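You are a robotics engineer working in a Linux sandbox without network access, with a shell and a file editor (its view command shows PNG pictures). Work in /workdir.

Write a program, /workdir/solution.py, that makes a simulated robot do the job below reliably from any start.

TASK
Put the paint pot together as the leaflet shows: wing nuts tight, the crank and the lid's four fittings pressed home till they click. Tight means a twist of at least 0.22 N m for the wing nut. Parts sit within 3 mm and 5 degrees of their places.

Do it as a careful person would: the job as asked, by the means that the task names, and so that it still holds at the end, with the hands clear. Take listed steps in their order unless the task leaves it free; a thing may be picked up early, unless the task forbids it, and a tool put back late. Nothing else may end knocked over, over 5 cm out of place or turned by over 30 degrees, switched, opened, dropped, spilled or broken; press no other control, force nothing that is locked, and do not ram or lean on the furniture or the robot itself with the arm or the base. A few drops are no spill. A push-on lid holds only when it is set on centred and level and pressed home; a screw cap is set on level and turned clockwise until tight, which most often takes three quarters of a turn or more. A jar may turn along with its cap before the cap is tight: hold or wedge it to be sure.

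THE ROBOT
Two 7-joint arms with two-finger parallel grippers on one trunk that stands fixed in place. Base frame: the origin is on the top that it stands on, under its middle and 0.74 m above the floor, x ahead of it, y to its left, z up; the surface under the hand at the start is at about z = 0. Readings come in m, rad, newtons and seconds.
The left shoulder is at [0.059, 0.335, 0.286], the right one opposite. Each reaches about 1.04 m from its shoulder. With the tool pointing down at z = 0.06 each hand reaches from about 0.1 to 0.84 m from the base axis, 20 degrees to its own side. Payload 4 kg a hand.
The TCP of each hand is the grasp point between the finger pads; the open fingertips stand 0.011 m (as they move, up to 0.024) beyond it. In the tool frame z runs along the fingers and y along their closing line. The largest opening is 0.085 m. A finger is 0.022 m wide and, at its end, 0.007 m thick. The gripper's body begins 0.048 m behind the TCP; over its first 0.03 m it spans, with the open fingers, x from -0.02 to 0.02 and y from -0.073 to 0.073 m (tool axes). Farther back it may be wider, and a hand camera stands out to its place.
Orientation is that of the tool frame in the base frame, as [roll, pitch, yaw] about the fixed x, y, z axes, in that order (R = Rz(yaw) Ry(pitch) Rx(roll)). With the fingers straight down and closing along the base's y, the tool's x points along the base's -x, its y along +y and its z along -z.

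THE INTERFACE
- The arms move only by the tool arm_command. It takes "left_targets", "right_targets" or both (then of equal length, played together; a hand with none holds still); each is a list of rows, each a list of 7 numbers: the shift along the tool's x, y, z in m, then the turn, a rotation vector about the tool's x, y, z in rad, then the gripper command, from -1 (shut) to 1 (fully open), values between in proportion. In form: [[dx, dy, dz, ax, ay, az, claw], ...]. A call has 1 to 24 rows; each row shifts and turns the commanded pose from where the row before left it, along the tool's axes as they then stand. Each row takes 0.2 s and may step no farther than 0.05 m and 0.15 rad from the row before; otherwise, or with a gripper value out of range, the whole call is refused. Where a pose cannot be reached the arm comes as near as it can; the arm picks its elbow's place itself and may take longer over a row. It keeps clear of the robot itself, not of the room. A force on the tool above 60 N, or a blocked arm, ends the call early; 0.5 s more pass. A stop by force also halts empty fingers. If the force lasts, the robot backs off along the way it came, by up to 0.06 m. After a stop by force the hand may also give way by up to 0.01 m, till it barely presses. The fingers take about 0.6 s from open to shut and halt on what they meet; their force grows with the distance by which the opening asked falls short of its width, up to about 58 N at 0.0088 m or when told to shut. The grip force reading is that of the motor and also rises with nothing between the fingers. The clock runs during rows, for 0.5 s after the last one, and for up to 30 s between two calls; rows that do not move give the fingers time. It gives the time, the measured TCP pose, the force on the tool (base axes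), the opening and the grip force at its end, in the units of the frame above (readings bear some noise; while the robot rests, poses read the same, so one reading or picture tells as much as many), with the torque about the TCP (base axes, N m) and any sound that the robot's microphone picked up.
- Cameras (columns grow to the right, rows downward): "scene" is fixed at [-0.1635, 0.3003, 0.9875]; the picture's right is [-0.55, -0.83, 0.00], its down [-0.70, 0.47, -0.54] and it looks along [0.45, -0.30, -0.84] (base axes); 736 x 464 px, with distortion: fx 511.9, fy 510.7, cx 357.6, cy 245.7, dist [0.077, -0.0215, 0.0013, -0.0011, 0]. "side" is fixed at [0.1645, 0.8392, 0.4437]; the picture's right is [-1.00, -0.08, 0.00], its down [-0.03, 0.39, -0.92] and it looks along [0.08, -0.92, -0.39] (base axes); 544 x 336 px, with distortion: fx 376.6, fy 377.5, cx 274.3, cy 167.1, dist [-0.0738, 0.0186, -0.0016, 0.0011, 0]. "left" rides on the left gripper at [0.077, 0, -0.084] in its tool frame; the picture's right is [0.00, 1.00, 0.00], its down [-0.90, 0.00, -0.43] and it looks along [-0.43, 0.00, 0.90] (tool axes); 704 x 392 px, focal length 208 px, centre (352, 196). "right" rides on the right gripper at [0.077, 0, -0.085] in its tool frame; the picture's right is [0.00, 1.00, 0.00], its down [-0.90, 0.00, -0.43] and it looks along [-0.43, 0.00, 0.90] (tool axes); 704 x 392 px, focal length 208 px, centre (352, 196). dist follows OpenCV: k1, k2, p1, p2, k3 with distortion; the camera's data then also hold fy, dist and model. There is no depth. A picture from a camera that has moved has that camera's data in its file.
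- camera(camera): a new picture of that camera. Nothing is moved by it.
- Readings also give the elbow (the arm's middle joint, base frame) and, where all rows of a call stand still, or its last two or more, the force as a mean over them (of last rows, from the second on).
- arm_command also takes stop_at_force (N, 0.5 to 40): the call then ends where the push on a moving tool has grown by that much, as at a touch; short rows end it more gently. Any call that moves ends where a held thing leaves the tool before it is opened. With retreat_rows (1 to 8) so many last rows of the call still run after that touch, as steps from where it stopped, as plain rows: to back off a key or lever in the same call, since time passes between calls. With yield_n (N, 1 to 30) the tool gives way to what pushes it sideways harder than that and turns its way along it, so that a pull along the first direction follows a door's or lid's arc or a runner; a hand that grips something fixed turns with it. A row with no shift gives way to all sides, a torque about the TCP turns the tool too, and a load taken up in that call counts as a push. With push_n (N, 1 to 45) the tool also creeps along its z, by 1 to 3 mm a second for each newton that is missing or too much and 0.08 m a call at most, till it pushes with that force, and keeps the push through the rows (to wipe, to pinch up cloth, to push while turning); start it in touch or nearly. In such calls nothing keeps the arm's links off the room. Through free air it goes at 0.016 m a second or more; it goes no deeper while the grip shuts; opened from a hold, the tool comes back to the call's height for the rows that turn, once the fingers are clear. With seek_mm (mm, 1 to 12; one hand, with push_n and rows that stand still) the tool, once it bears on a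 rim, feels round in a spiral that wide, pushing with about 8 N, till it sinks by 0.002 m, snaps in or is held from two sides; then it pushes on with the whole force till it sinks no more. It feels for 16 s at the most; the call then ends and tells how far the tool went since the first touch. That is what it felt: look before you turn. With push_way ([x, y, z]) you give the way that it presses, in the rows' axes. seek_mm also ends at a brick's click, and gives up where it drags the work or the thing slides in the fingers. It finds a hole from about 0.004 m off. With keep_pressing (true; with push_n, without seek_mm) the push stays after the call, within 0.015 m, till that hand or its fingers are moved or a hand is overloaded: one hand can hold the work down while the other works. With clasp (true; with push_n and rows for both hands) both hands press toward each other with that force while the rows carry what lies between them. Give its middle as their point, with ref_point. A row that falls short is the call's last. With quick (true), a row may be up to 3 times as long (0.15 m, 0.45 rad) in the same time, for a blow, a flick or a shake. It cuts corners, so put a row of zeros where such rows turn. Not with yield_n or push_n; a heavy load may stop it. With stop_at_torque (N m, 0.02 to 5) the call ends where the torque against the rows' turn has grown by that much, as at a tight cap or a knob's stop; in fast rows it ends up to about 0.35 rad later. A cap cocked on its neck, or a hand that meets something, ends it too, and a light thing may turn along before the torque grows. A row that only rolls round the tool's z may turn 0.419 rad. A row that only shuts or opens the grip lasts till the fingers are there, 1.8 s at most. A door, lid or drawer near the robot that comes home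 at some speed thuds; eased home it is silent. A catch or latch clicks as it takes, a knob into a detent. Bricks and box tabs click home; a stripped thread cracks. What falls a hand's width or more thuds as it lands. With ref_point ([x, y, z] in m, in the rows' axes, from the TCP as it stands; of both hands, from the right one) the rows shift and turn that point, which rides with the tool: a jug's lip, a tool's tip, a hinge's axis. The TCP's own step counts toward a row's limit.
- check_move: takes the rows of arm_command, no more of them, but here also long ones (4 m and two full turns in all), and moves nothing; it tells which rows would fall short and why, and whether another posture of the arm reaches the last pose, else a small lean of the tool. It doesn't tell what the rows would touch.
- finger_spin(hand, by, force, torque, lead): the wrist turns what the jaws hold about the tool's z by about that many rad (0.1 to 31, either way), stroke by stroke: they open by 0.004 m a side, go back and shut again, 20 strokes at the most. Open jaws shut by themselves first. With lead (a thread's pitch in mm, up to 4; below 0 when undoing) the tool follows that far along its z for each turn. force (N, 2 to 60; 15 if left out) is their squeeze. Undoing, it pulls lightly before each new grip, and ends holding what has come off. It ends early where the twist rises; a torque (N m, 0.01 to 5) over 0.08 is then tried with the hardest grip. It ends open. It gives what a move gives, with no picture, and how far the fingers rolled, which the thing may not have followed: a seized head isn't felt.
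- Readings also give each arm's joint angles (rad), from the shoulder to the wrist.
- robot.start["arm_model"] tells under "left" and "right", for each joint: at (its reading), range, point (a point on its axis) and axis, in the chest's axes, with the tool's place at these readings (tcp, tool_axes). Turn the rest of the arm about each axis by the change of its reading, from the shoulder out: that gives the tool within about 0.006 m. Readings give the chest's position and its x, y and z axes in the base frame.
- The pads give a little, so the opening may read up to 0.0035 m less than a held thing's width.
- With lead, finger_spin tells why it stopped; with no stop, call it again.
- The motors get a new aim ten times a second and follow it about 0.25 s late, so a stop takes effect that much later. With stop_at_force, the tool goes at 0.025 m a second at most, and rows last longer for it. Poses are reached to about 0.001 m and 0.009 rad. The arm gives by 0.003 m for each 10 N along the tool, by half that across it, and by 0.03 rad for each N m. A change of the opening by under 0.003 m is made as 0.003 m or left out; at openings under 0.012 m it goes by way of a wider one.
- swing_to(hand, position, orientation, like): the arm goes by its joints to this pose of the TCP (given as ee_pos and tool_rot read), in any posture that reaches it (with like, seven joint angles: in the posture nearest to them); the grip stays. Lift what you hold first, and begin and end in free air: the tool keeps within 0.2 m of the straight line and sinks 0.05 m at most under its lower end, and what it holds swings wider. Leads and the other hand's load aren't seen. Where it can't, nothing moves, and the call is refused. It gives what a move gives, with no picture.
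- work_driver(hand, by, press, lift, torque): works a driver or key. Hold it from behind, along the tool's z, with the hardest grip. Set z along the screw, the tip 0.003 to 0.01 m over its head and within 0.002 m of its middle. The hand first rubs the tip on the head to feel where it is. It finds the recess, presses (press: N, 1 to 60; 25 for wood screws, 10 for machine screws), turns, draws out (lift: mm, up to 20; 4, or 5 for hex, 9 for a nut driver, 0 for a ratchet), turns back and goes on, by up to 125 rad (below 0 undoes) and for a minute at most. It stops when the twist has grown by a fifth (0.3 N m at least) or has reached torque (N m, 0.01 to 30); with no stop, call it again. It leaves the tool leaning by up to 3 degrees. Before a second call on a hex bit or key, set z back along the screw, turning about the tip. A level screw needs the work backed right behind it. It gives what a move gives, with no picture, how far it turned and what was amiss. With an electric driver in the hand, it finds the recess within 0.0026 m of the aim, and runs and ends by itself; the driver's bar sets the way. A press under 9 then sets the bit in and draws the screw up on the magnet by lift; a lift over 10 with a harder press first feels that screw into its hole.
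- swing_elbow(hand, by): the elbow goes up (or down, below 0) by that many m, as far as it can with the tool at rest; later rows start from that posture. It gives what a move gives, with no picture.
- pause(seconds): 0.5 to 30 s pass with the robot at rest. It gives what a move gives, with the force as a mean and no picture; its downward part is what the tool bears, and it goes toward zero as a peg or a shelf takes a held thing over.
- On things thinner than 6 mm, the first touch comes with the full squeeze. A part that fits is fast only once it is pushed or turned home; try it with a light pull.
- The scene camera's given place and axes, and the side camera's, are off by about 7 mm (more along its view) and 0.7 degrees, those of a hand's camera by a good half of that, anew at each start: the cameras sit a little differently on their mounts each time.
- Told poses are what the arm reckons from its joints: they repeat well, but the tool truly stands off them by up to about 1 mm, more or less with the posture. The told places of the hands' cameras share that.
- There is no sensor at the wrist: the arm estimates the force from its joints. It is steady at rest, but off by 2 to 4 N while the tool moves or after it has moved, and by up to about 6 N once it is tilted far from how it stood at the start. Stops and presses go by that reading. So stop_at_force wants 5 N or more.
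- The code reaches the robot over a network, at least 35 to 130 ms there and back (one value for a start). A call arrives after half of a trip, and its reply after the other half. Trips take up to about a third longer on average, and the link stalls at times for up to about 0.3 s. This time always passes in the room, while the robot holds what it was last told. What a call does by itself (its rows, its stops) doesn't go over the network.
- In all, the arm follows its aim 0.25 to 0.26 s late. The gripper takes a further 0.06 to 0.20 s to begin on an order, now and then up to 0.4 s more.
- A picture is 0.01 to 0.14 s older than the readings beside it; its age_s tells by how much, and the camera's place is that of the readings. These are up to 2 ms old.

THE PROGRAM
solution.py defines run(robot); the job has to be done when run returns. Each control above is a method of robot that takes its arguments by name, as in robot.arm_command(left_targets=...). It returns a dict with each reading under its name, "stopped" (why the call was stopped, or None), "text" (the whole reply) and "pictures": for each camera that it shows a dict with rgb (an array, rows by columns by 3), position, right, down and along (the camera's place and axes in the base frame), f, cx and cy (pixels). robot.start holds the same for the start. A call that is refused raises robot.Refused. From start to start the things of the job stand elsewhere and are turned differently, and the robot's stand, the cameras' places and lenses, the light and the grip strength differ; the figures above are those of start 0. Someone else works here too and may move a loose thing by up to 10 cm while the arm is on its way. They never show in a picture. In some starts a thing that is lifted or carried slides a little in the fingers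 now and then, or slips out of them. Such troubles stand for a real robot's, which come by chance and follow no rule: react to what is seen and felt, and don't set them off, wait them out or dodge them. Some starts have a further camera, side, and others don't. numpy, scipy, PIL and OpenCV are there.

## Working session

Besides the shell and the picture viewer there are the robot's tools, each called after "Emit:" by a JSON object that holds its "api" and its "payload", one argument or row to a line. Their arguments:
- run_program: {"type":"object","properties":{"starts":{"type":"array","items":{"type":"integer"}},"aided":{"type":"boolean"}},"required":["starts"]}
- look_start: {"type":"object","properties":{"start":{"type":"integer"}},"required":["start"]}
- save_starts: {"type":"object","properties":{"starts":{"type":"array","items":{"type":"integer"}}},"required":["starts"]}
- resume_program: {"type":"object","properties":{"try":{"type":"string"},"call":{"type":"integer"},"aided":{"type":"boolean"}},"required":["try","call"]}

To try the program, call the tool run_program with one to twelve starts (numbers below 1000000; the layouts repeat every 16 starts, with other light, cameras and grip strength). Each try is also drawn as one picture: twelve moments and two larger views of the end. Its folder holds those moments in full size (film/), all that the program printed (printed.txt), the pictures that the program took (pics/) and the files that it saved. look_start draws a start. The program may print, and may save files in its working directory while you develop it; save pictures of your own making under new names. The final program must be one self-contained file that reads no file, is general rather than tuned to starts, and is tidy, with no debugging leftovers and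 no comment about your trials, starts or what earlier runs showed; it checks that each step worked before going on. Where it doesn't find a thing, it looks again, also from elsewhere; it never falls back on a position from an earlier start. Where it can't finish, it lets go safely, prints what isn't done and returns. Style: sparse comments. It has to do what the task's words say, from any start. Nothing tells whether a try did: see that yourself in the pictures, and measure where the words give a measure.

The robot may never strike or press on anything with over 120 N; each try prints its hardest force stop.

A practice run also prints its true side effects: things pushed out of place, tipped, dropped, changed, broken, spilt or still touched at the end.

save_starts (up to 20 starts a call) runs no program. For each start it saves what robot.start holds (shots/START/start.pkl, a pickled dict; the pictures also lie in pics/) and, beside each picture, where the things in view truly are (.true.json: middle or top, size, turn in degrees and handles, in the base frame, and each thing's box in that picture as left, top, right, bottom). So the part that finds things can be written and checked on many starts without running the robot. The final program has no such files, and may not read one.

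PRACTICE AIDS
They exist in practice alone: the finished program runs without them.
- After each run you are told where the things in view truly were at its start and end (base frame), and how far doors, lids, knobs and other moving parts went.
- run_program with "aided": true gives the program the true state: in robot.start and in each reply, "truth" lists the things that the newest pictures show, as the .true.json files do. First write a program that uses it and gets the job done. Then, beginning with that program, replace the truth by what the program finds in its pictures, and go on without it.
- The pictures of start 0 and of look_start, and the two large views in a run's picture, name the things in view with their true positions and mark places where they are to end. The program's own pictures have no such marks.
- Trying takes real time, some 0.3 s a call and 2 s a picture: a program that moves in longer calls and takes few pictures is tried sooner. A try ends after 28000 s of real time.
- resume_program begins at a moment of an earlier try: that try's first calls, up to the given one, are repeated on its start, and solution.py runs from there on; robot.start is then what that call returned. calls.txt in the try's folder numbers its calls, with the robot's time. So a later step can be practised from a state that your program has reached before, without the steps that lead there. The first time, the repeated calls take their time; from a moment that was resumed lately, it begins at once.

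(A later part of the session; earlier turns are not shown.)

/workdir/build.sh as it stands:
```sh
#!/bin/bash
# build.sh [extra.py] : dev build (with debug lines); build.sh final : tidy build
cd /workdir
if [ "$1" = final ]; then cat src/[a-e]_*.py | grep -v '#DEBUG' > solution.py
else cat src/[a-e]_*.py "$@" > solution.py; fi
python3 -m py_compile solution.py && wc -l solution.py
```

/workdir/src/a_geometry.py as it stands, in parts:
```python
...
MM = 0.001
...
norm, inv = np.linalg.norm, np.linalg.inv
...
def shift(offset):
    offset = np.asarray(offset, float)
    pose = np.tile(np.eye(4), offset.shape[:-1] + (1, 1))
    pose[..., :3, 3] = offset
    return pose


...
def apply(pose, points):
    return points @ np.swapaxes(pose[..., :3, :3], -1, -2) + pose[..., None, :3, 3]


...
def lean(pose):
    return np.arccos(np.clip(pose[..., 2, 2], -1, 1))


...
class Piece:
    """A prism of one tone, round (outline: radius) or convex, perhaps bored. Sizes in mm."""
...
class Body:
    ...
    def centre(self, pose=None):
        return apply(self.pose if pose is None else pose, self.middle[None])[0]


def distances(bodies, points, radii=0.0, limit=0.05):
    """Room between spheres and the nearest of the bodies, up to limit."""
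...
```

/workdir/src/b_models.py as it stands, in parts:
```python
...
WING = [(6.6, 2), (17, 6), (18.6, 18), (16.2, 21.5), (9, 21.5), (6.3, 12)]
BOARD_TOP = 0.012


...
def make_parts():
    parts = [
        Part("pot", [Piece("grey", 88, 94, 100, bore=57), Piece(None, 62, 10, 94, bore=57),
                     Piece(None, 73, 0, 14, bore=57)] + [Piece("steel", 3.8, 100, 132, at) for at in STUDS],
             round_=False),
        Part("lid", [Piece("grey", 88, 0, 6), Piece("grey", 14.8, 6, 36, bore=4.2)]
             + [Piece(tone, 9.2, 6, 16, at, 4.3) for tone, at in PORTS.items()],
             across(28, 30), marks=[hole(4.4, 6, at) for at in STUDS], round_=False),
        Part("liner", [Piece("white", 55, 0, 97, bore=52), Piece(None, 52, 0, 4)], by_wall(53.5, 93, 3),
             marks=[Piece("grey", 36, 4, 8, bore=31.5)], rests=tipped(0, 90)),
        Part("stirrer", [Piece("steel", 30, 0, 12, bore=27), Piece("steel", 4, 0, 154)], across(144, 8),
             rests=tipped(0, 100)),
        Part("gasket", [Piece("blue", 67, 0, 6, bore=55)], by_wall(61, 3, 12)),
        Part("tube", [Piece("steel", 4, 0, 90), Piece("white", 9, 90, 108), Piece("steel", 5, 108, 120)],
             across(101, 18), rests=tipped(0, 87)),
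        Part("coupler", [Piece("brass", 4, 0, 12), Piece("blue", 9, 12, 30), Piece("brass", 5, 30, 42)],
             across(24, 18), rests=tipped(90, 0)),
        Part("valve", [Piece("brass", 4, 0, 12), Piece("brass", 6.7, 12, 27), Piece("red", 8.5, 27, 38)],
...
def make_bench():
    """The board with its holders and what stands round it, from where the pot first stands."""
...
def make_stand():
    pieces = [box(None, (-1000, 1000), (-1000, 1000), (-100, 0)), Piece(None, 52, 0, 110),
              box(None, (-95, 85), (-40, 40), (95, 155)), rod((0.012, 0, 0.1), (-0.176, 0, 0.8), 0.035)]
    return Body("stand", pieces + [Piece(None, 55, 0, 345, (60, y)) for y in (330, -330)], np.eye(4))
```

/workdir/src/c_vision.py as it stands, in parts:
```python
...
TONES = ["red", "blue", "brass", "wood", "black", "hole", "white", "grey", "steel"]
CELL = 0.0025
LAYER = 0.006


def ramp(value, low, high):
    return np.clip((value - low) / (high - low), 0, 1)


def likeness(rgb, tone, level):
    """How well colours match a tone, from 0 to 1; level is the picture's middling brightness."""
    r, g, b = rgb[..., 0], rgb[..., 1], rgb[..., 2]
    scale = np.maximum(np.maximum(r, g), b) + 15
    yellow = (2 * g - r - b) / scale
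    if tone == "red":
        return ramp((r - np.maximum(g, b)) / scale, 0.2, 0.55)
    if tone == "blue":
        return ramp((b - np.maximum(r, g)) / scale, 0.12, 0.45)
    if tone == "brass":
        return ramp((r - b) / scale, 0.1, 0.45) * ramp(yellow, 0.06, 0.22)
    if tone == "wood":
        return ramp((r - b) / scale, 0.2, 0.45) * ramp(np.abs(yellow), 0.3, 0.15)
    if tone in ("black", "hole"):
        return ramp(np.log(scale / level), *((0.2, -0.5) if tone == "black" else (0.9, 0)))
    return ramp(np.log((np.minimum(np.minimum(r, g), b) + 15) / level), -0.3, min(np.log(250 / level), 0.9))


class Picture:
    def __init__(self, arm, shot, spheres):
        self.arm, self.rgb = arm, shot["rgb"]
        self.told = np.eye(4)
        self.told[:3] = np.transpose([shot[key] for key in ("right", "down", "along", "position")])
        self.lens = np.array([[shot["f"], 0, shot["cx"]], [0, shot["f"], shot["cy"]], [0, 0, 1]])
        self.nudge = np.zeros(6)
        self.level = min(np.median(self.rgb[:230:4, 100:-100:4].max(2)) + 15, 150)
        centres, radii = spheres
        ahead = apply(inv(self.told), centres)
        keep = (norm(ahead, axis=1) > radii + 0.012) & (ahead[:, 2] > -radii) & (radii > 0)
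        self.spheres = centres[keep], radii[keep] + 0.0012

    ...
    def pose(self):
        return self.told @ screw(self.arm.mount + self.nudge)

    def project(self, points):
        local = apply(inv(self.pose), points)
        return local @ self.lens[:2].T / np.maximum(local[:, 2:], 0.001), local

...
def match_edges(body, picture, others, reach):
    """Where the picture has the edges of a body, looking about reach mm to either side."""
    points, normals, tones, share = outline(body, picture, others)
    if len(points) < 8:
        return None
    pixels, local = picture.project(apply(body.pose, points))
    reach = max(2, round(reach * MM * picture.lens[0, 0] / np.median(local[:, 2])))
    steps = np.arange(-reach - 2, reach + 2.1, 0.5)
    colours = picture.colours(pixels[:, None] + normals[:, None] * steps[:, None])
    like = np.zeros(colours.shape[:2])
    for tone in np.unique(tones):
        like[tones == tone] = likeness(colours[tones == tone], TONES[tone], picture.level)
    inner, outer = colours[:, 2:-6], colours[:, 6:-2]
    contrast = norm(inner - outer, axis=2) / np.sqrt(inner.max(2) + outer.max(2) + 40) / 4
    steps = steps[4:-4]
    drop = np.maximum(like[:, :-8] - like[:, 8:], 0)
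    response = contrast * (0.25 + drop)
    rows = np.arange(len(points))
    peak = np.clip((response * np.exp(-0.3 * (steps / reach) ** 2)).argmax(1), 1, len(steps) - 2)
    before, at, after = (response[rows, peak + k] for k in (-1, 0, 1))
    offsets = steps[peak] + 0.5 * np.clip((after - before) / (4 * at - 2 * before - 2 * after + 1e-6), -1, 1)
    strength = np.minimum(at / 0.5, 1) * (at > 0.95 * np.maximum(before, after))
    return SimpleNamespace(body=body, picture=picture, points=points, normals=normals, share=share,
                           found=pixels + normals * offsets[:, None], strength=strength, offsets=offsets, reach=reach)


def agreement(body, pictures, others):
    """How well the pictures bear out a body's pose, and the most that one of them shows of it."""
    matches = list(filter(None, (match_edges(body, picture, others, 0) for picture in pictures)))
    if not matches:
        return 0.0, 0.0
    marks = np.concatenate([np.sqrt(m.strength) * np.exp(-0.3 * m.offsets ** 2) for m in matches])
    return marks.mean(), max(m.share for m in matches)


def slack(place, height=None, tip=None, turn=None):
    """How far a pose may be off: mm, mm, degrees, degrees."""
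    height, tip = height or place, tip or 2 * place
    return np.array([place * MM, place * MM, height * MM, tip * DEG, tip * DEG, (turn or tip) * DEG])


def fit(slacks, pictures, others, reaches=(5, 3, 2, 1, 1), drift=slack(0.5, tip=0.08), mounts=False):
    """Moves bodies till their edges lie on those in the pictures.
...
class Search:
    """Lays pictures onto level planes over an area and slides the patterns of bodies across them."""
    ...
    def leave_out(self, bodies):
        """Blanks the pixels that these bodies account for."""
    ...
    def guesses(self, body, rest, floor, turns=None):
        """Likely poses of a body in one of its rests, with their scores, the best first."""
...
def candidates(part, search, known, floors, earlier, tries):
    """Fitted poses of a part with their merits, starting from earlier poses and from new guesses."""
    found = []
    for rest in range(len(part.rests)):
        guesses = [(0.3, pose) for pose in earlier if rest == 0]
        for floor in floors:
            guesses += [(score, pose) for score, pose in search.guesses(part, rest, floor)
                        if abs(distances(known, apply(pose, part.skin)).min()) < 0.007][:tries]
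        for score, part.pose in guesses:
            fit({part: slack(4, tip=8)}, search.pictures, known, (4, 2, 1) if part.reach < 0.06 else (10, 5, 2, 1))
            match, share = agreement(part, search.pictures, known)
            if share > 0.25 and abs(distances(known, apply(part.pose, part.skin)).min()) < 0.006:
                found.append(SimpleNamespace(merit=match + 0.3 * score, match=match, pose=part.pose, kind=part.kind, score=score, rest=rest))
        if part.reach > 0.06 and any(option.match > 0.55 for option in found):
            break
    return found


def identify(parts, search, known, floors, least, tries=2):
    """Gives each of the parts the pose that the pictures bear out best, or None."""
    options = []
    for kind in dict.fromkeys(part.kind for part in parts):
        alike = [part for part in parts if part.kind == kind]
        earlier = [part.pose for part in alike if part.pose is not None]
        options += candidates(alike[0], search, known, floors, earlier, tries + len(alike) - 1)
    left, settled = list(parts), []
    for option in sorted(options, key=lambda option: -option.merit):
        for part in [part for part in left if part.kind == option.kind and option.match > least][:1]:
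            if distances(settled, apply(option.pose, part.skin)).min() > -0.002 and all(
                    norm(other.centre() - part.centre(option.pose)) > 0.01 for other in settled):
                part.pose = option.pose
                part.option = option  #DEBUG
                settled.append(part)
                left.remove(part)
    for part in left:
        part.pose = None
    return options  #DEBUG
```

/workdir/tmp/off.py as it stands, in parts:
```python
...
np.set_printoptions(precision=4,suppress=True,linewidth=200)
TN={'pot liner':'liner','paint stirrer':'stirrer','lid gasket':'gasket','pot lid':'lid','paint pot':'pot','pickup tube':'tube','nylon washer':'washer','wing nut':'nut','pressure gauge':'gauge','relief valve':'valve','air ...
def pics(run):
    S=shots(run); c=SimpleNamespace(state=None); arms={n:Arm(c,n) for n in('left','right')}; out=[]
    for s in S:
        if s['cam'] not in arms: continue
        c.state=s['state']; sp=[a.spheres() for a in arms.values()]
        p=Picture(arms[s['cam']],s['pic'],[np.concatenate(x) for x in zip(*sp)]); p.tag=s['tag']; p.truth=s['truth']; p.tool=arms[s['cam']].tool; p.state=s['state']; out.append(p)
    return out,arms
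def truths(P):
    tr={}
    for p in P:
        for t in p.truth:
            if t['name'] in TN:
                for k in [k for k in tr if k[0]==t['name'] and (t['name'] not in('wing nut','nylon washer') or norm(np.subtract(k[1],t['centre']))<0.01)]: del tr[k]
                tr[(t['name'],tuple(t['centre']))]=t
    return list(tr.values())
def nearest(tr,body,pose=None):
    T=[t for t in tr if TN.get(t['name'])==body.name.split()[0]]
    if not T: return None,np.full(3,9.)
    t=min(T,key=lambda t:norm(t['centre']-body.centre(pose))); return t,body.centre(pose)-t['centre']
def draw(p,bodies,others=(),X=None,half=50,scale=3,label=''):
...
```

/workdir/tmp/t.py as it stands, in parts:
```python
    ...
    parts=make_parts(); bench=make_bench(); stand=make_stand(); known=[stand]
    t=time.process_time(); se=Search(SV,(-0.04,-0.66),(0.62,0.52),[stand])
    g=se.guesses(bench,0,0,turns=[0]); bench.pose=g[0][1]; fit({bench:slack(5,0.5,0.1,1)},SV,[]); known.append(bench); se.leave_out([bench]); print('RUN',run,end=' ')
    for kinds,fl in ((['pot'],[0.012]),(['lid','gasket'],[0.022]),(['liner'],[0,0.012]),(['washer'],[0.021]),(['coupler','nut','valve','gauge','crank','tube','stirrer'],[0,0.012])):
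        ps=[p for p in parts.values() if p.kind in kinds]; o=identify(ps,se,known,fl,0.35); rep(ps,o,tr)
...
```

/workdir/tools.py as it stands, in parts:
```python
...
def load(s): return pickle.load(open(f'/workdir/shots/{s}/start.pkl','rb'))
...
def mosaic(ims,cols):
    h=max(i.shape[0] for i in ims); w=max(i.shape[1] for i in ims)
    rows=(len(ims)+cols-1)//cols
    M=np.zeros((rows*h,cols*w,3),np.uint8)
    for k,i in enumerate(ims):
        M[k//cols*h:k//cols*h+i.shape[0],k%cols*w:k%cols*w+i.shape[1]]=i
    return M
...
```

View /workdir/tmp/m.png

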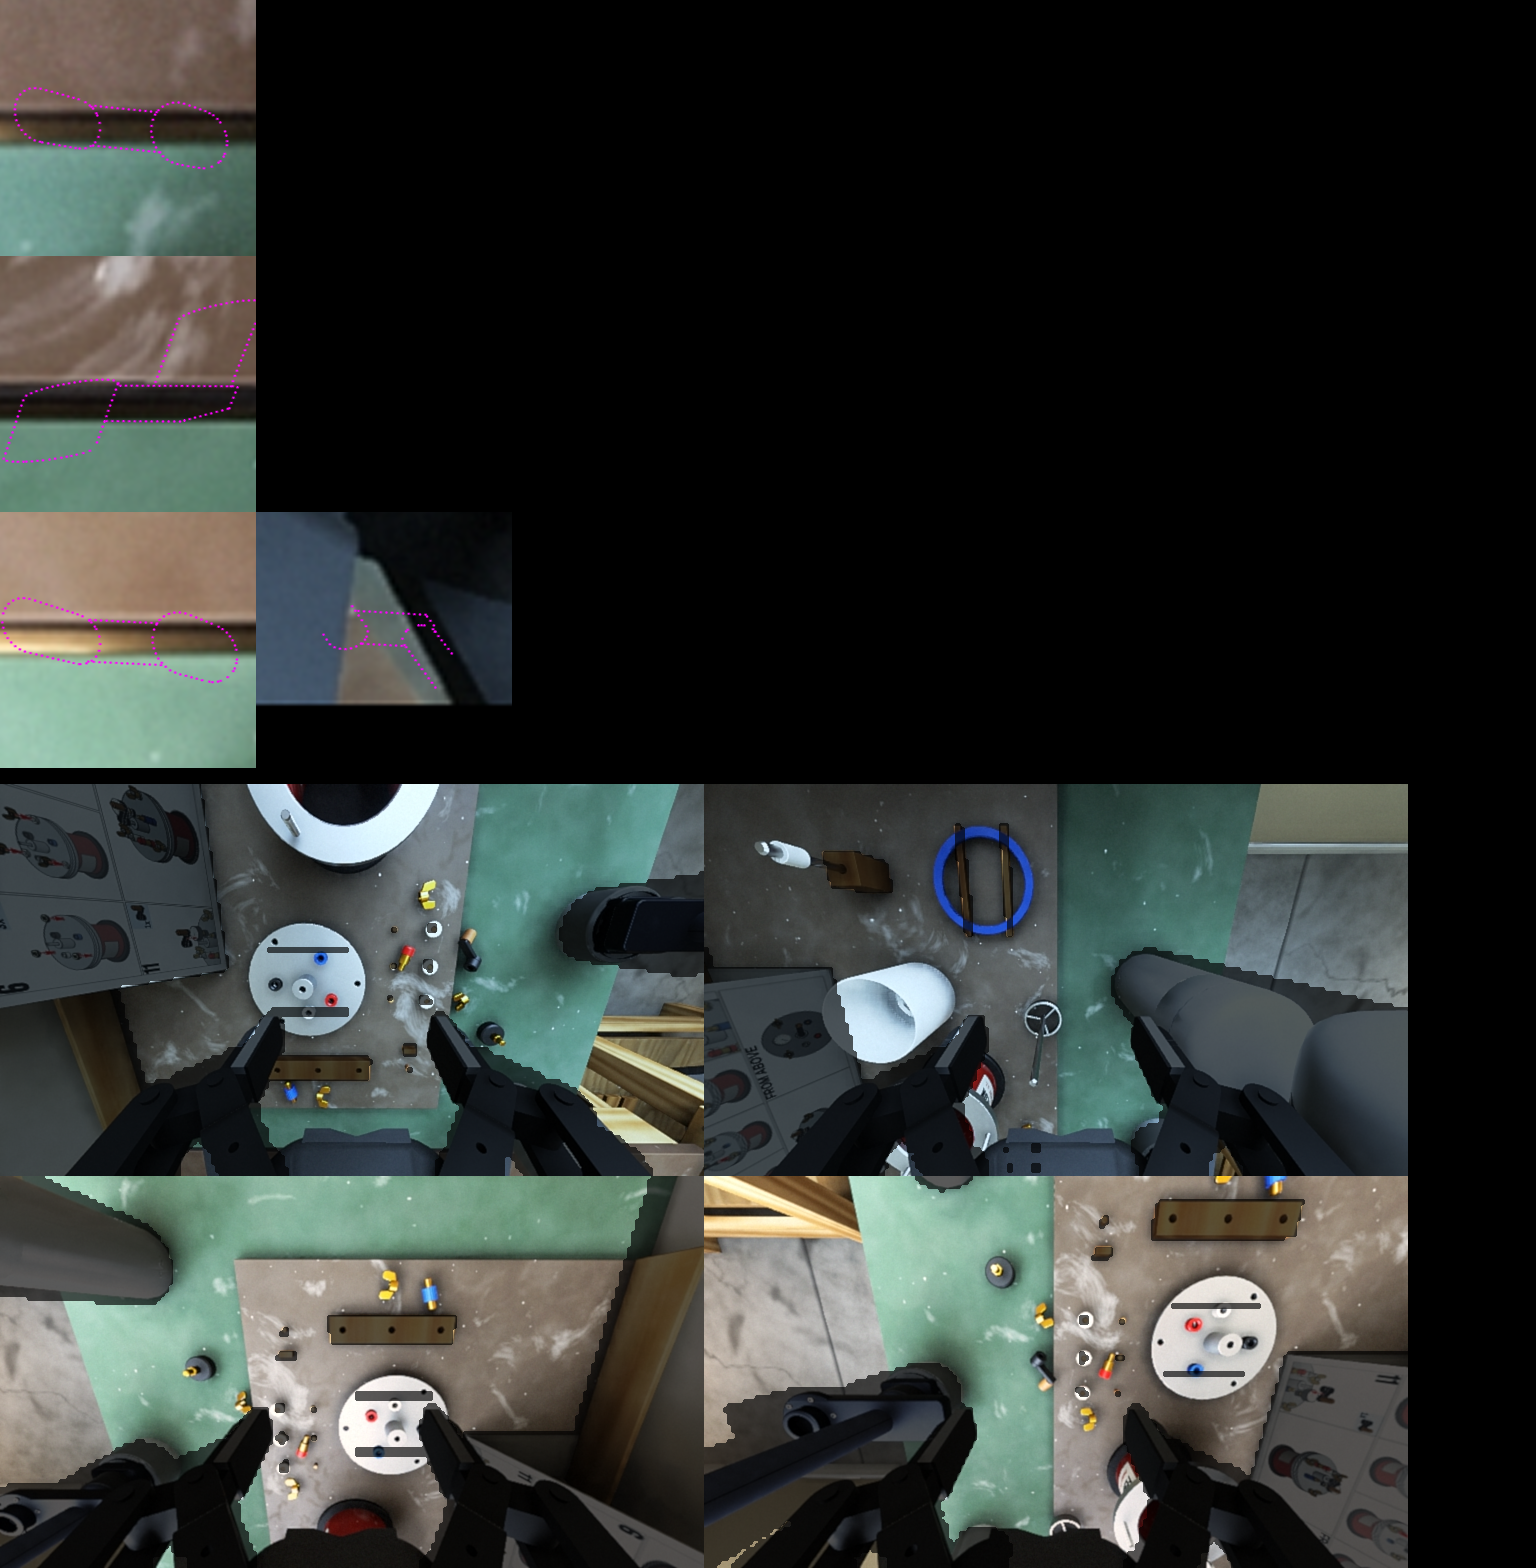

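```bash
cd /workdir && python3 - <<'EOF'
s=open('src/c_vision.py').read()
s=s.replace('''    return SimpleNamespace(body=body, picture=picture, points=points, normals=normals, share=share,
                           found=pixels + normals * offsets[:, None], strength=strength, offsets=offsets, reach=reach)''',
'''    return SimpleNamespace(body=body, picture=picture, points=points, normals=normals, share=share, tones=tones,
                           found=pixels + normals * offsets[:, None], strength=strength, offsets=offsets, reach=reach,
                           likeness=like[rows, peak + 1])''')
s=s.replace('''    marks = np.concatenate([np.sqrt(m.strength) * np.exp(-0.3 * m.offsets ** 2) for m in matches])
    return marks.mean(), max(m.share for m in matches)''','''    strength, offsets, tones, like = (np.concatenate([getattr(m, key) for m in matches])
                                      for key in ("strength", "offsets", "tones", "likeness"))
    score = (np.sqrt(strength) * np.exp(-0.3 * offsets ** 2)).mean()
    for tone in range(TONES.index("black")):
        if (tones == tone).mean() > 0.1:
            score *= 0.5 + 0.5 * ramp(like[tones == tone].mean(), 0, 0.3)
    return score, max(m.share for m in matches)''')
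s=s.replace("if abs(distances(known, apply(pose, part.skin)).min()) < 0.007][:tries]","if -0.007 < distances(known, apply(pose, part.skin)).min() < 0.011][:tries]")
s=s.replace("abs(distances(known, apply(part.pose, part.skin)).min()) < 0.006","-0.005 < distances(known, apply(part.pose, part.skin)).min() < 0.012")
open('src/c_vision.py','w').write(s)
s=open('src/b_models.py').read()
s=s.replace('''marks=[Piece("grey", 36, 4, 8, bore=31.5)]''','''marks=[Piece("grey", 36, 4, 8, bore=31.5), Piece("white", 53.5, 95, 96)]''')
s=s.replace('''BOARD_TOP = 0.012
''','''HOLDERS = {"lid": (60, 230, 22), "gasket": (-70, -330, 22), "tube": (85, -340, 12),
           "washer 1": (-125, 150, 21), "washer 2": (-125, 205, 21), "washer 3": (-125, 260, 21)}
BOARD_TOP = 0.012
''')
open('src/b_models.py','w').write(s)
EOF
./build.sh && cd tmp && python3 - <<'EOF'
s=open('t.py').read()
s=s.replace("(0.62,0.52),[stand])","(0.62,0.56),[stand])").replace("se.leave_out([bench]);","se=Search(SV,(-0.02,bench.pose[1,3]-0.57),(0.62,bench.pose[1,3]+0.575),known)\n    for n,h in HOLDERS.items(): parts[n].pose=bench.pose@shift(np.array(h)*MM)\n   ")
s=s.replace("(['lid','gasket'],[0.022])","(['lid','gasket'],[])").replace("[0.021]","[]")
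open('t.py','w').write(s)
EOF
(timeout 560 python3 t.py 16 17 18 19 21 23 > o1 2>&1 & timeout 560 python3 t.py 25 26 27 28 31 > o2 2>&1; wait; cat o1 o2 | sed 's/was[^;]*mm 0.[6-9][^;]*; //g; s/gas [012]mm[^;]*; //; s/pot [012]mm[^;]*; //')
```

```text
1002 solution.py
RUN 16 lid 2mm 0.79; liner NONE|0.21; sti 1mm 0.62|0.25; tube NONE|0.26; cou 1mm 0.67|0.18; val 2mm 0.64|0.27; gau 4mm 0.70|0.30; cra BAD35mm 0.40|0.40; nut 1mm 0.83|0.41; nut 2mm 0.80|0.41; nut 0mm 0.68|0.41; cpu 18
RUN 17 lid 1mm 0.84; lin BAD9mm 0.38|0.19; stirr NONE|0.24; tube NONE|0.35; cou 1mm 0.74|0.20; val 1mm 0.78|0.35; gau 2mm 0.69|0.32; cra 6mm 0.47|0.36; nut 1mm 0.82|0.45; nut 1mm 0.84|0.45; nut 2mm 0.72|0.45; cpu 19
RUN 18 lid 2mm 0.82; lin 6mm 0.35|0.28; sti 1mm 0.67|0.46; tub 1mm 0.79|0.28; cou 1mm 0.65|0.20; val 2mm 0.70|0.32; gau 5mm 0.37|0.35; cra 4mm 0.36|0.34; nut 2mm 0.73|0.29; nut 2mm 0.66|0.29; nut 2mm 0.65|0.29; cpu 17
RUN 19 lid 1mm 0.81; liner NONE|0.23; sti 2mm 0.63|0.26; tub 6mm 0.73|0.25; cou 1mm 0.76|0.20; val 2mm 0.67|0.27; gau 2mm 0.66|0.34; cra BAD41mm 0.47|0.47; nut 2mm 0.72|0.48; nut 0mm 0.69|0.48; nut 3mm 0.64|0.48; cpu 16
RUN 21 lid 1mm 0.80; liner NONE|0.21; sti 2mm 0.62|0.22; tub 6mm 0.74|0.24; cou 1mm 0.68|0.17; val 2mm 0.61|0.23; gau 2mm 0.65|0.35; cra 3mm 0.60|0.45; nut 0mm 0.79|0.35; nut 1mm 0.77|0.35; nut 1mm 0.68|0.35; cpu 17
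RUN 23 lid 1mm 0.83; liner NONE|0.26; sti 0mm 0.61|0.30; tub 2mm 0.80|0.40; cou 1mm 0.76|0.17; val 2mm 0.68|0.26; gau 1mm 0.56|0.52; cra 1mm 0.78|0.37; nut 1mm 0.76|0.36; nut 2mm 0.68|0.36; nut 1mm 0.65|0.36; cpu 19
RUN 25 lid 0mm 0.81; liner NONE|0.25; sti 2mm 0.54|0.25; tub 5mm 0.80|0.26; cou 1mm 0.74|0.20; val 1mm 0.73|0.26; gau 2mm 0.72|0.35; cra BAD10mm 0.44|0.32; nut 1mm 0.73|0.40; nut 1mm 0.70|0.40; nut 3mm 0.59|0.40; cpu 20
RUN 26 lid 2mm 0.86; liner NONE|0.29; sti 2mm 0.67|0.22; tub 2mm 0.75|0.30; cou 3mm 0.70|0.19; val 2mm 0.76|0.26; gau 1mm 0.81|0.36; cra 3mm 0.74|0.38; nut 2mm 0.71|0.52; nut 1mm 0.70|0.52; nut 2mm 0.63|0.52; cpu 16
RUN 27 lid 0mm 0.80; liner NONE|0.29; sti 1mm 0.62|0.25; tube NONE|0.33; cou 0mm 0.69|0.19; val 1mm 0.73|0.41; gau 1mm 0.76|0.38; cra BAD345mm 0.42|0.42; nut 1mm 0.84|0.45; nut 1mm 0.83|0.45; nut 2mm 0.77|0.45; cpu 17
RUN 28 lid 2mm 0.85; lin 2mm 0.58|0.21; sti 1mm 0.67|0.30; tub 1mm 0.79|0.23; cou 1mm 0.74|0.21; val 3mm 0.62|0.30; gau 2mm 0.62|0.39; cra 8mm 0.42|0.33; nut 1mm 0.80|0.43; nut 2mm 0.82|0.43; nut 3mm 0.71|0.43; cpu 16
RUN 31 lid 0mm 0.80; lin 1mm 0.69|0.16; sti 1mm 0.65|0.27; tube NONE|0.34; cou 1mm 0.78|0.23; val 1mm 0.69|0.28; gau 1mm 0.71|0.36; crank NONE|0.33; nut 1mm 0.88|0.43; nut 2mm 0.78|0.43; nut 1mm 0.65|0.43; cpu 17
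```

```bash
cd /workdir/tmp && cat > v.py <<'EOF'
from off import *
M=pickle.load(open('mounts.pkl','rb'))
for run in ('16','26'):
    P,arms=pics(f'022_start{run}'); SV=P[:7]; tr=truths(SV)
    for a,m in zip(arms.values(),M[run]): a.mount=m
    bp,poses=pickle.load(open(f'sv{run}.pkl','rb')); parts=make_parts(); bench=make_bench(); bench.pose=bp
    known=[make_stand(),bench]
    for n in ('pot','lid','gasket'): parts[n].pose=poses[n]; known.append(parts[n])
    se=Search(SV,(-0.02,bench.pose[1,3]-0.57),(0.62,bench.pose[1,3]+0.575),known)
    for n in('liner','tube'):
        b=parts[n]; G=[(0.3,bp@shift(np.array(HOLDERS[n])*MM))] if n=='tube' else se.guesses(b,0,0.012)[:4]
        for s,p in G:
            b.pose=p; e=nearest(tr,b)[1]; d0=distances(known,apply(p,b.skin)).min(); fit({b:slack(4,tip=8)},SV,known,(10,5,2,1)); print(n,'%.2f'%s,e,'%.4f'%d0,nearest(tr,b)[1],np.degrees(lean(b.pose)),agreement(b,SV,known),distances(known,apply(b.pose,b.skin)).min())
EOF
python3 v.py
```

```text
liner 0.44 [-0.0125  0.0192 -0.0005] -0.0000 [-0.0112  0.0181 -0.0008] 1.584225936673548 (np.float64(0.21394074107449726), np.float64(0.686)) -0.0017622406393765708
liner 0.44 [-0.0525 -0.0058 -0.0005] 0.0000 [-0.0545 -0.0046  0.0005] 1.196019352235055 (np.float64(0.1941613069024758), np.float64(0.65)) 8.731503522161482e-05
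liner 0.43 [-0.05    0.0067 -0.0005] 0.0000 [-0.053   0.0061 -0.0014] 2.184918309345967 (np.float64(0.18780748650794202), np.float64(0.726)) -0.0027789677322745884
liner 0.42 [ 0.01   -0.0008 -0.0005] -0.0000 [0.0012 0.0001 0.001 ] 0.9947688008890818 (np.float64(0.5596954765563064), np.float64(0.6)) 0.0006214919820712594
tube 0.30 [-0.0005  0.0016 -0.0003] 0.0000 [-0.0021  0.0007  0.0047] 7.176483882636755 (np.float64(0.7787595007649393), np.float64(0.6758620689655173)) -0.005324723298702572
liner 0.62 [ 0.016  -0.0006 -0.0005] -0.0002 [ 0.0155 -0.0014  0.0009] 4.00122614538502 (np.float64(0.2871455235986586), np.float64(0.674)) -0.0025197460529987545
liner 0.40 [-0.004   0.0194 -0.0005] -0.0002 [-0.0051  0.0172  0.0002] 0.9076448052003582 (np.float64(0.218676768448144), np.float64(0.65)) -0.00029482850467866736
liner 0.37 [-0.039  -0.0406 -0.0005] -0.0002 [-0.0406 -0.0409  0.0002] 0.33214722508254474 (np.float64(0.21673858045613184), np.float64(0.744)) 0.00021654520041628628
liner 0.36 [-0.0465 -0.0581 -0.0005] -0.0002 [-0.0466 -0.0579  0.0001] 1.3883716492533615 (np.float64(0.18944572904563906), np.float64(0.744)) -0.0008920222859015239
tube 0.30 [-0.0016 -0.0005  0.0003] 0.0000 [-0.0006 -0.0005 -0.0006] 1.3351070668612548 (np.float64(0.7692802089604067), np.float64(0.6597510373443983)) -0.0009408768634834724
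```

```bash
cd /workdir && python3 - <<'EOF'
s=open('src/c_vision.py').read()
s=s.replace("fit({part: slack(4, tip=8)}, search.pictures, known, (4, 2, 1) if part.reach < 0.06 else (10, 5, 2, 1))",
"fit({part: slack(4, 2, 0.2 / part.reach, 15)}, search.pictures, known, REACHES[-3 - 3 * (part.kind == \"liner\"):])")
s=s.replace("LAYER = 0.006\n","LAYER = 0.006\nREACHES = 30, 20, 9, 4, 2, 1\n")
s=s.replace("tries + len(alike) - 1)","tries + len(alike) - 1 + 3 * (kind in (\"liner\", \"crank\")))")
s=s.replace("slack(4, 2, 0.2 / part.reach, 15)","slack(150 * part.reach, 2, 0.2 / part.reach, 15)")
open('src/c_vision.py','w').write(s)
EOF
./build.sh && cd tmp && 
(timeout 560 python3 t.py 16 17 18 19 21 23 > o1 2>&1 & timeout 560 python3 t.py 25 26 27 28 31 > o2 2>&1; wait; cat o1 o2 | sed 's/was[^;]*mm 0.[6-9][^;]*; //g; s/\(gas\|pot\|lid\|cou\|val\|nut\) [0123]mm 0.[5-9][^;]*; //g')
```

```text
1003 solution.py
RUN 16 lin 0mm 0.64|0.19; sti 2mm 0.61|0.24; tub 2mm 0.75|0.21; gau 4mm 0.70|0.30; cra BAD10mm 0.39|0.39; cpu 17
RUN 17 lin 1mm 0.64|0.21; stirr NONE|0.23; tub 1mm 0.74|0.20; gau 1mm 0.69|0.33; cra 6mm 0.46|0.38; cpu 18
RUN 18 lin 2mm 0.68|0.25; sti 1mm 0.67|0.23; tub 1mm 0.80|0.30; gauge NONE|0.35; cra BAD9mm 0.37|0.36; cpu 17
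RUN 19 lin 1mm 0.70|0.24; sti 2mm 0.63|0.23; tub 1mm 0.72|0.19; gau 2mm 0.68|0.33; cra BAD41mm 0.47|0.47; cpu 17
RUN 21 lin 1mm 0.66|0.22; sti 1mm 0.57|0.23; tub 1mm 0.71|0.20; gau 1mm 0.67|0.35; cra 3mm 0.60|0.41; cpu 17
RUN 23 lin 0mm 0.71|0.24; sti 1mm 0.67|0.30; tub 2mm 0.78|0.38; gau 2mm 0.59|0.53; cra 1mm 0.78|0.39; cpu 18
RUN 25 lin 1mm 0.67|0.25; sti 2mm 0.54|0.27; tub 1mm 0.76|0.20; gau 2mm 0.72|0.35; cra BAD10mm 0.43|0.43; cpu 19
RUN 26 lin 2mm 0.64|0.22; sti 2mm 0.66|0.24; tub 1mm 0.77|0.25; gau 1mm 0.80|0.34; cra 3mm 0.75|0.37; cpu 16
RUN 27 lin 1mm 0.62|0.21; sti 1mm 0.62|0.23; tub 2mm 0.78|0.16; gau 1mm 0.76|0.38; cra BAD367mm 0.39|0.39; cpu 16
RUN 28 lin 1mm 0.67|0.25; sti 1mm 0.67|0.18; tub 1mm 0.79|0.23; gau 2mm 0.60|0.40; cra BAD39mm 0.43|0.44; cpu 18
RUN 31 lin 1mm 0.68|0.22; sti 2mm 0.67|0.25; tub 2mm 0.76|0.21; gau 1mm 0.72|0.34; cra BAD350mm 0.43|0.43; cpu 17
```

```bash
cd /workdir/tmp && cat > t2.py <<'EOF'
from off import *
M=pickle.load(open('mounts.pkl','rb'))
want=sys.argv[1].split(','); ims=[]
for run in sys.argv[2:]:
    P,arms=pics(f'022_start{run}')
    for a,m in zip(arms.values(),M[run]): a.mount=m
    bp,poses=pickle.load(open(f'sv{run}.pkl','rb')); bench=make_bench(); bench.pose=bp; stand=make_stand(); parts=make_parts()
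    C=P[15:]; print('RUN',run,end=' ')
    for A,B in zip(C,C[1:]):
        if A.tag!=B.tag or TN[A.tag] not in want or getattr(A,'used',0): continue
        B.used=1
        for n,p in poses.items(): parts[n].pose=p
        tr=[t for t in B.truth if t['name']==A.tag] or [t for t in A.truth if t['name']==A.tag]
        if not tr: continue
        look=B.told@LENS_INV@SIGHT if 0 else None
        t=min(tr,key=lambda t:norm(B.project(np.array([t['centre']]))[0][0]-[352,140])); X0=np.array(t['centre'])
        near=[p for p in parts.values() if p.reach<0.06 and p.kind not in('washer',) and p.pose is not None and norm(p.centre()-X0)<0.08]
        if not any(p.kind==TN[A.tag] for p in near): near.append([p for p in parts.values() if p.kind==TN[A.tag]][0]); near[-1].pose=None
        known=[stand,bench]+[p for p in parts.values() if p.pose is not None and p not in near]
        t0=time.process_time(); se=Search([A,B],X0[:2]-0.11,X0[:2]+0.11,known); o=identify(near,se,known,[0,0.012],0.35)
        b=min([p for p in near if p.kind==TN[A.tag] and p.pose is not None],key=lambda p:norm(p.centre()-X0),default=None)
        if b is None: print('NONE',A.tag,end='; '); continue
        alt=[x.match for x in o if x.kind==b.kind and (norm(b.centre(x.pose)-b.centre())>0.004 or x.pose[:3,2]@b.pose[:3,2]<0.95) and norm(b.centre(x.pose)-b.centre())<0.03]
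        print(b.kind[:3],((b.centre()-X0)*1000).round(1),'tilt %.0f/%d'%(np.degrees(lean(b.pose)),t['tilt']),'%.2f|%.2f'%(b.option.match,max(alt,default=0)),'%.0fs'%(time.process_time()-t0),end='; ')
        ims+=[draw(p,[b],known,half=45,scale=2.8,label=run) for p in(A,B)]
        pickle.dump(b.pose,open(f'/tmp/{b.kind}{run}.pkl','wb'))
    print()
cv2.imwrite('m.png',mosaic(ims[:30],6))
EOF
python3 t2.py crank 16 17 18 19 21 23 25 26 27 28 31
```

```text
RUN 16 cra [-16.4  33.2   1.2] tilt 91/90 0.38|0.30 3s; 
RUN 17 cra [ 0.3 -0.1  0.1] tilt 89/90 0.72|0.38 2s; 
RUN 18 cra [ 3.8  3.  -0.2] tilt 92/89 0.49|0.29 2s; 
RUN 19 cra [1.2 4.3 0.3] tilt 93/90 0.41|0.38 2s; 
RUN 21 cra [0.7 0.4 0.2] tilt 90/90 0.69|0.39 2s; 
RUN 23 cra [-0.2  0.8  0.7] tilt 89/90 0.77|0.33 4s; 
RUN 25 cra [6.2 0.4 7. ] tilt 90/94 0.37|0.35 2s; 
RUN 26 cra [-1.4 -0.8  0.7] tilt 93/90 0.65|0.38 2s; 
RUN 27 cra [ 4.4  0.8 -0.2] tilt 90/90 0.50|0.32 2s; 
RUN 28 cra [ -7.1 -18.2   1.5] tilt 89/90 0.49|0.33 3s; 
RUN 31 NONE stirrer crank; 
```

View /workdir/tmp/m.png

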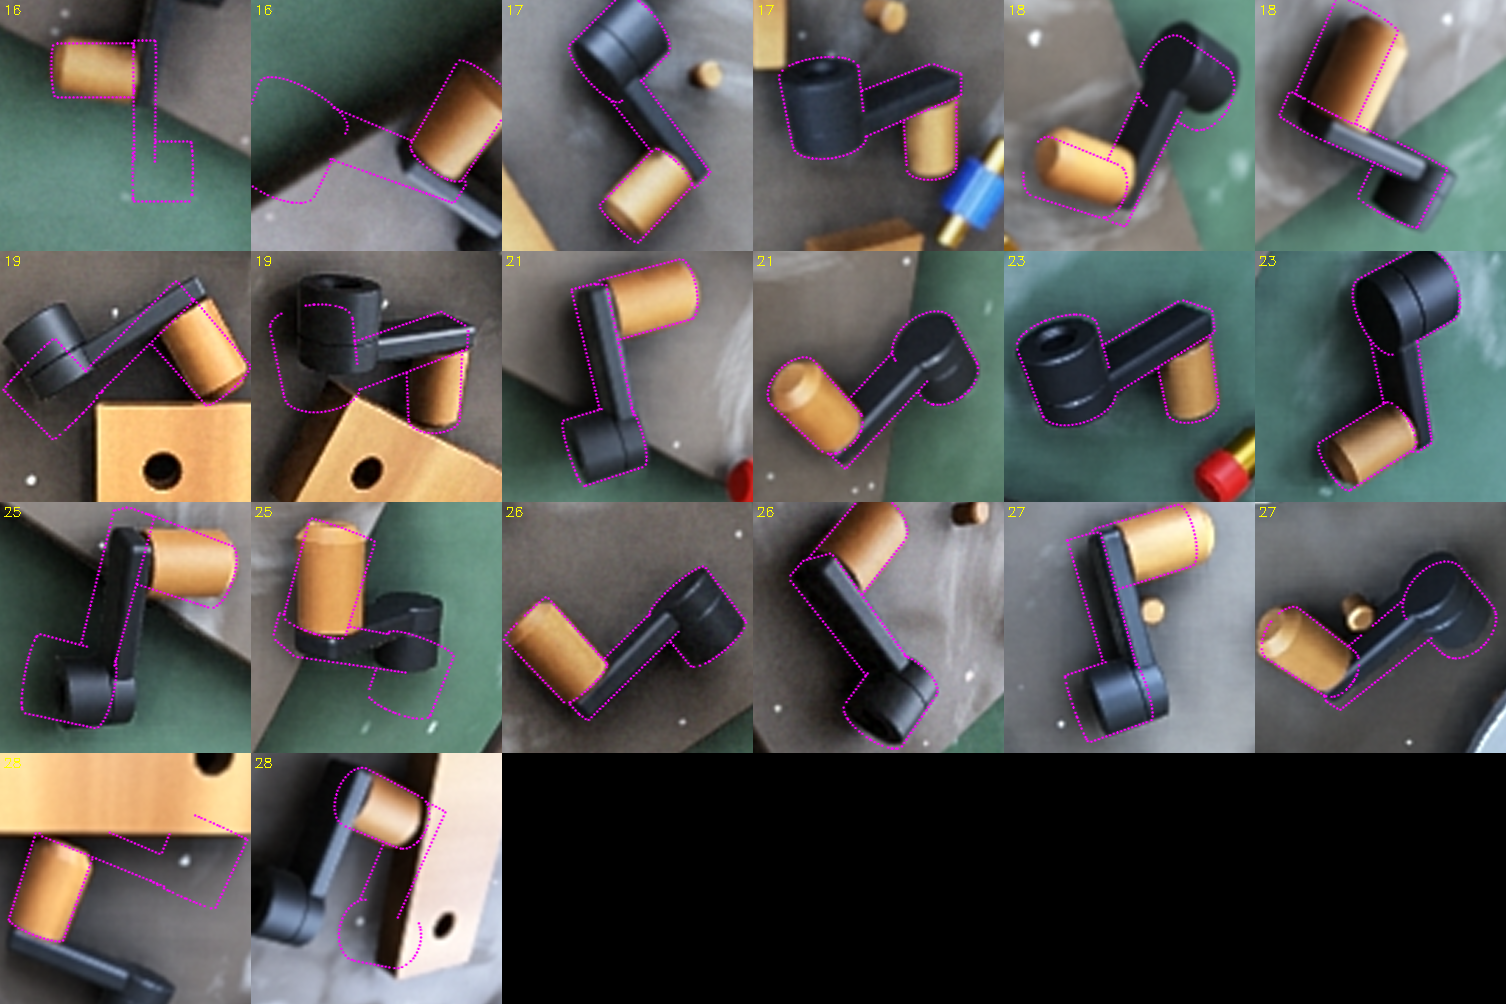

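```bash
cd /workdir/tmp && cat > v.py <<'EOF'
from off import *
ims=[]
for run in '16 17 18 19 21 23 25 26 27 28 31'.split():
    P,arms=pics(f'022_start{run}')
    for p in [q for q in P if q.tag=='stirrer crank'][:1]+[q for q in P if q.tag=='pressure gauge'][1:2]:
        t=[t for t in p.truth if t['name']==p.tag]
        if not t: continue
        u=p.project(np.array([t[0]['centre']]))[0][0].astype(int)
        rgb=p.rgb.astype(np.float32); r,g,b=rgb.transpose(2,0,1); sc=rgb.max(2)+15
        cool=(b-g)/sc; tint=np.median(cool[:230:4,100:-100:4]); warm=(r-b)/sc
        f=lambda a: cv2.getRectSubPix(a,(110,110),(float(u[0]),float(u[1])))
        g3=lambda a: np.repeat((np.clip(f(a.astype(np.float32)),0,1)*255).astype(np.uint8)[...,None],3,2)
        ims.append(np.hstack([f(np.ascontiguousarray(p.rgb[:,:,::-1])),g3(0.5+(cool-tint)*4),g3(likeness(rgb,'black',p.level))]))
cv2.imwrite('m.png',mosaic(ims,4))
EOF
python3 v.py
```

```text
(no output)
```

View /workdir/tmp/m.png

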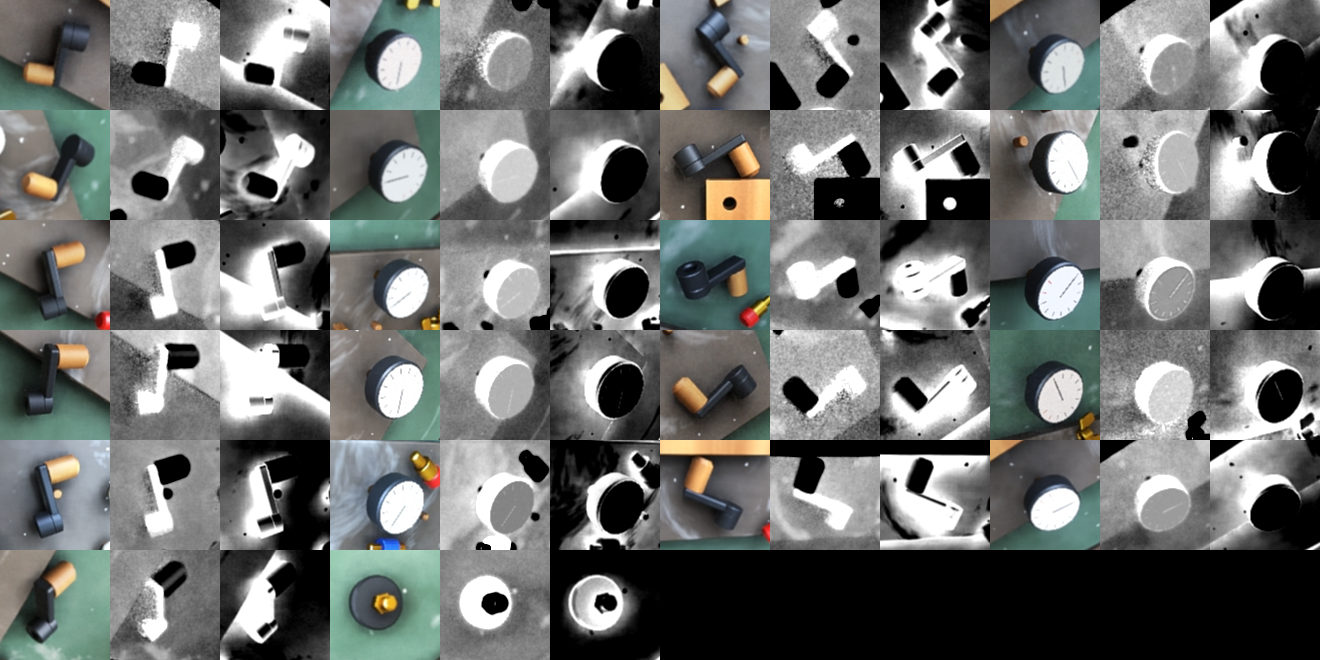

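```bash
cd /workdir && python3 - <<'EOF'
s=open('src/c_vision.py').read()
s=s.replace('''def likeness(rgb, tone, level):
    """How well colours match a tone, from 0 to 1; level is the picture's middling brightness."""''','''def likeness(rgb, tone, level, tint):
    """How well colours match a tone, from 0 to 1, in a picture of this brightness and blueness."""''')
s=s.replace('''    if tone in ("black", "hole"):
        return ramp(np.log(scale / level), *((0.2, -0.5) if tone == "black" else (0.9, 0)))
''','''    if tone == "black":
        return ramp((b - g) / scale - tint, 0.02, 0.11) * ramp(np.log(scale / level), 0.7, 0.2) * ramp(b - g, 55, 35)
    if tone == "hole":
        return ramp(np.log(scale / level), 0.9, 0)
''')
s=s.replace('''        self.level = min(np.median(self.rgb[:230:4, 100:-100:4].max(2)) + 15, 150)
''','''        sample = self.rgb[:230:4, 100:-100:4].reshape(-1, 3) + 15.0
        self.light = min(np.median(sample.max(1)), 150), np.quantile((sample[:, 2] - sample[:, 1]) / sample.max(1), 0.6)
''')
s=s.replace("picture.level)","*picture.light)").replace("p.level)","*p.light)")
s=s.replace("REACHES[-3 - 3 * (part.kind == \"liner\"):]","REACHES[-4 - 2 * (part.kind == \"liner\"):]").replace("REACHES = 30, 20, 9, 4, 2, 1","REACHES = 25, 14, 6, 4, 2, 1")
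open('src/c_vision.py','w').write(s)
EOF
./build.sh && cd tmp && 
(timeout 560 python3 t.py 16 17 18 19 21 23 > o1 2>&1 & timeout 560 python3 t.py 25 26 27 28 31 > o2 2>&1; wait; cat o1 o2 | sed 's/was[^;]*mm 0.[6-9][^;]*; //g; s/\(gas\|pot\|lid\|cou\|val\|nut\|sti\|tub\|lin\) [0123]mm 0.[5-9][^;]*; //g'); python3 t2.py crank 16 17 18 19 21 23 25 26 27 28 31
```

```text
1006 solution.py
RUN 16 gau 2mm 0.79|0.34; cra 2mm 0.77|0.41; cpu 21
RUN 17 stirr NONE|0.25; gau 1mm 0.82|0.29; cra 2mm 0.77|0.42; cpu 23
RUN 18 gau 2mm 0.63|0.31; cra 3mm 0.68|0.50; cpu 20
RUN 19 gau 1mm 0.71|0.29; cra 1mm 0.47|0.48; cpu 19
RUN 21 gau 1mm 0.72|0.30; cra 1mm 0.79|0.50; cpu 20
RUN 23 gau 2mm 0.60|0.56; cra 1mm 0.86|0.40; cpu 23
RUN 25 gau 1mm 0.75|0.38; cra 5mm 0.70|0.44; cpu 26
RUN 26 gau 2mm 0.82|0.39; cra 2mm 0.82|0.41; cpu 19
RUN 27 gau 0mm 0.78|0.36; cra 2mm 0.69|0.40; cpu 17
RUN 28 gau 2mm 0.82|0.33; cra 2mm 0.82|0.34; cpu 22
RUN 31 gau 1mm 0.73|0.31; cra 1mm 0.62|0.38; cpu 22
RUN 16 cra [-0.9  0.2  0.9] tilt 91/90 0.74|0.37 2s; 
RUN 17 cra [ 0.2 -0.   0.1] tilt 88/90 0.80|0.42 2s; 
RUN 18 cra [-0.1  0.5  0.1] tilt 91/89 0.76|0.32 4s; 
RUN 19 cra [ 0.6 -0.9  0.5] tilt 90/90 0.79|0.40 2s; 
RUN 21 cra [ 0.4 -0.2  1.4] tilt 85/90 0.77|0.40 2s; 
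RUN 23 cra [-0.2  0.9  0.7] tilt 88/90 0.80|0.31 3s; 
RUN 25 cra [0.1 1.  3.7] tilt 94/94 0.59|0.40 2s; 
RUN 26 cra [-1.5 -1.   0.7] tilt 93/90 0.75|0.37 2s; 
RUN 27 cra [-0.8  0.2  1.6] tilt 84/90 0.70|0.44 2s; 
RUN 28 cra [0.3 0.1 1. ] tilt 91/90 0.76|0.37 2s; 
RUN 31 cra [ 0.3 -0.1  0.5] tilt 111/119 0.67|0.46 3s; 
```

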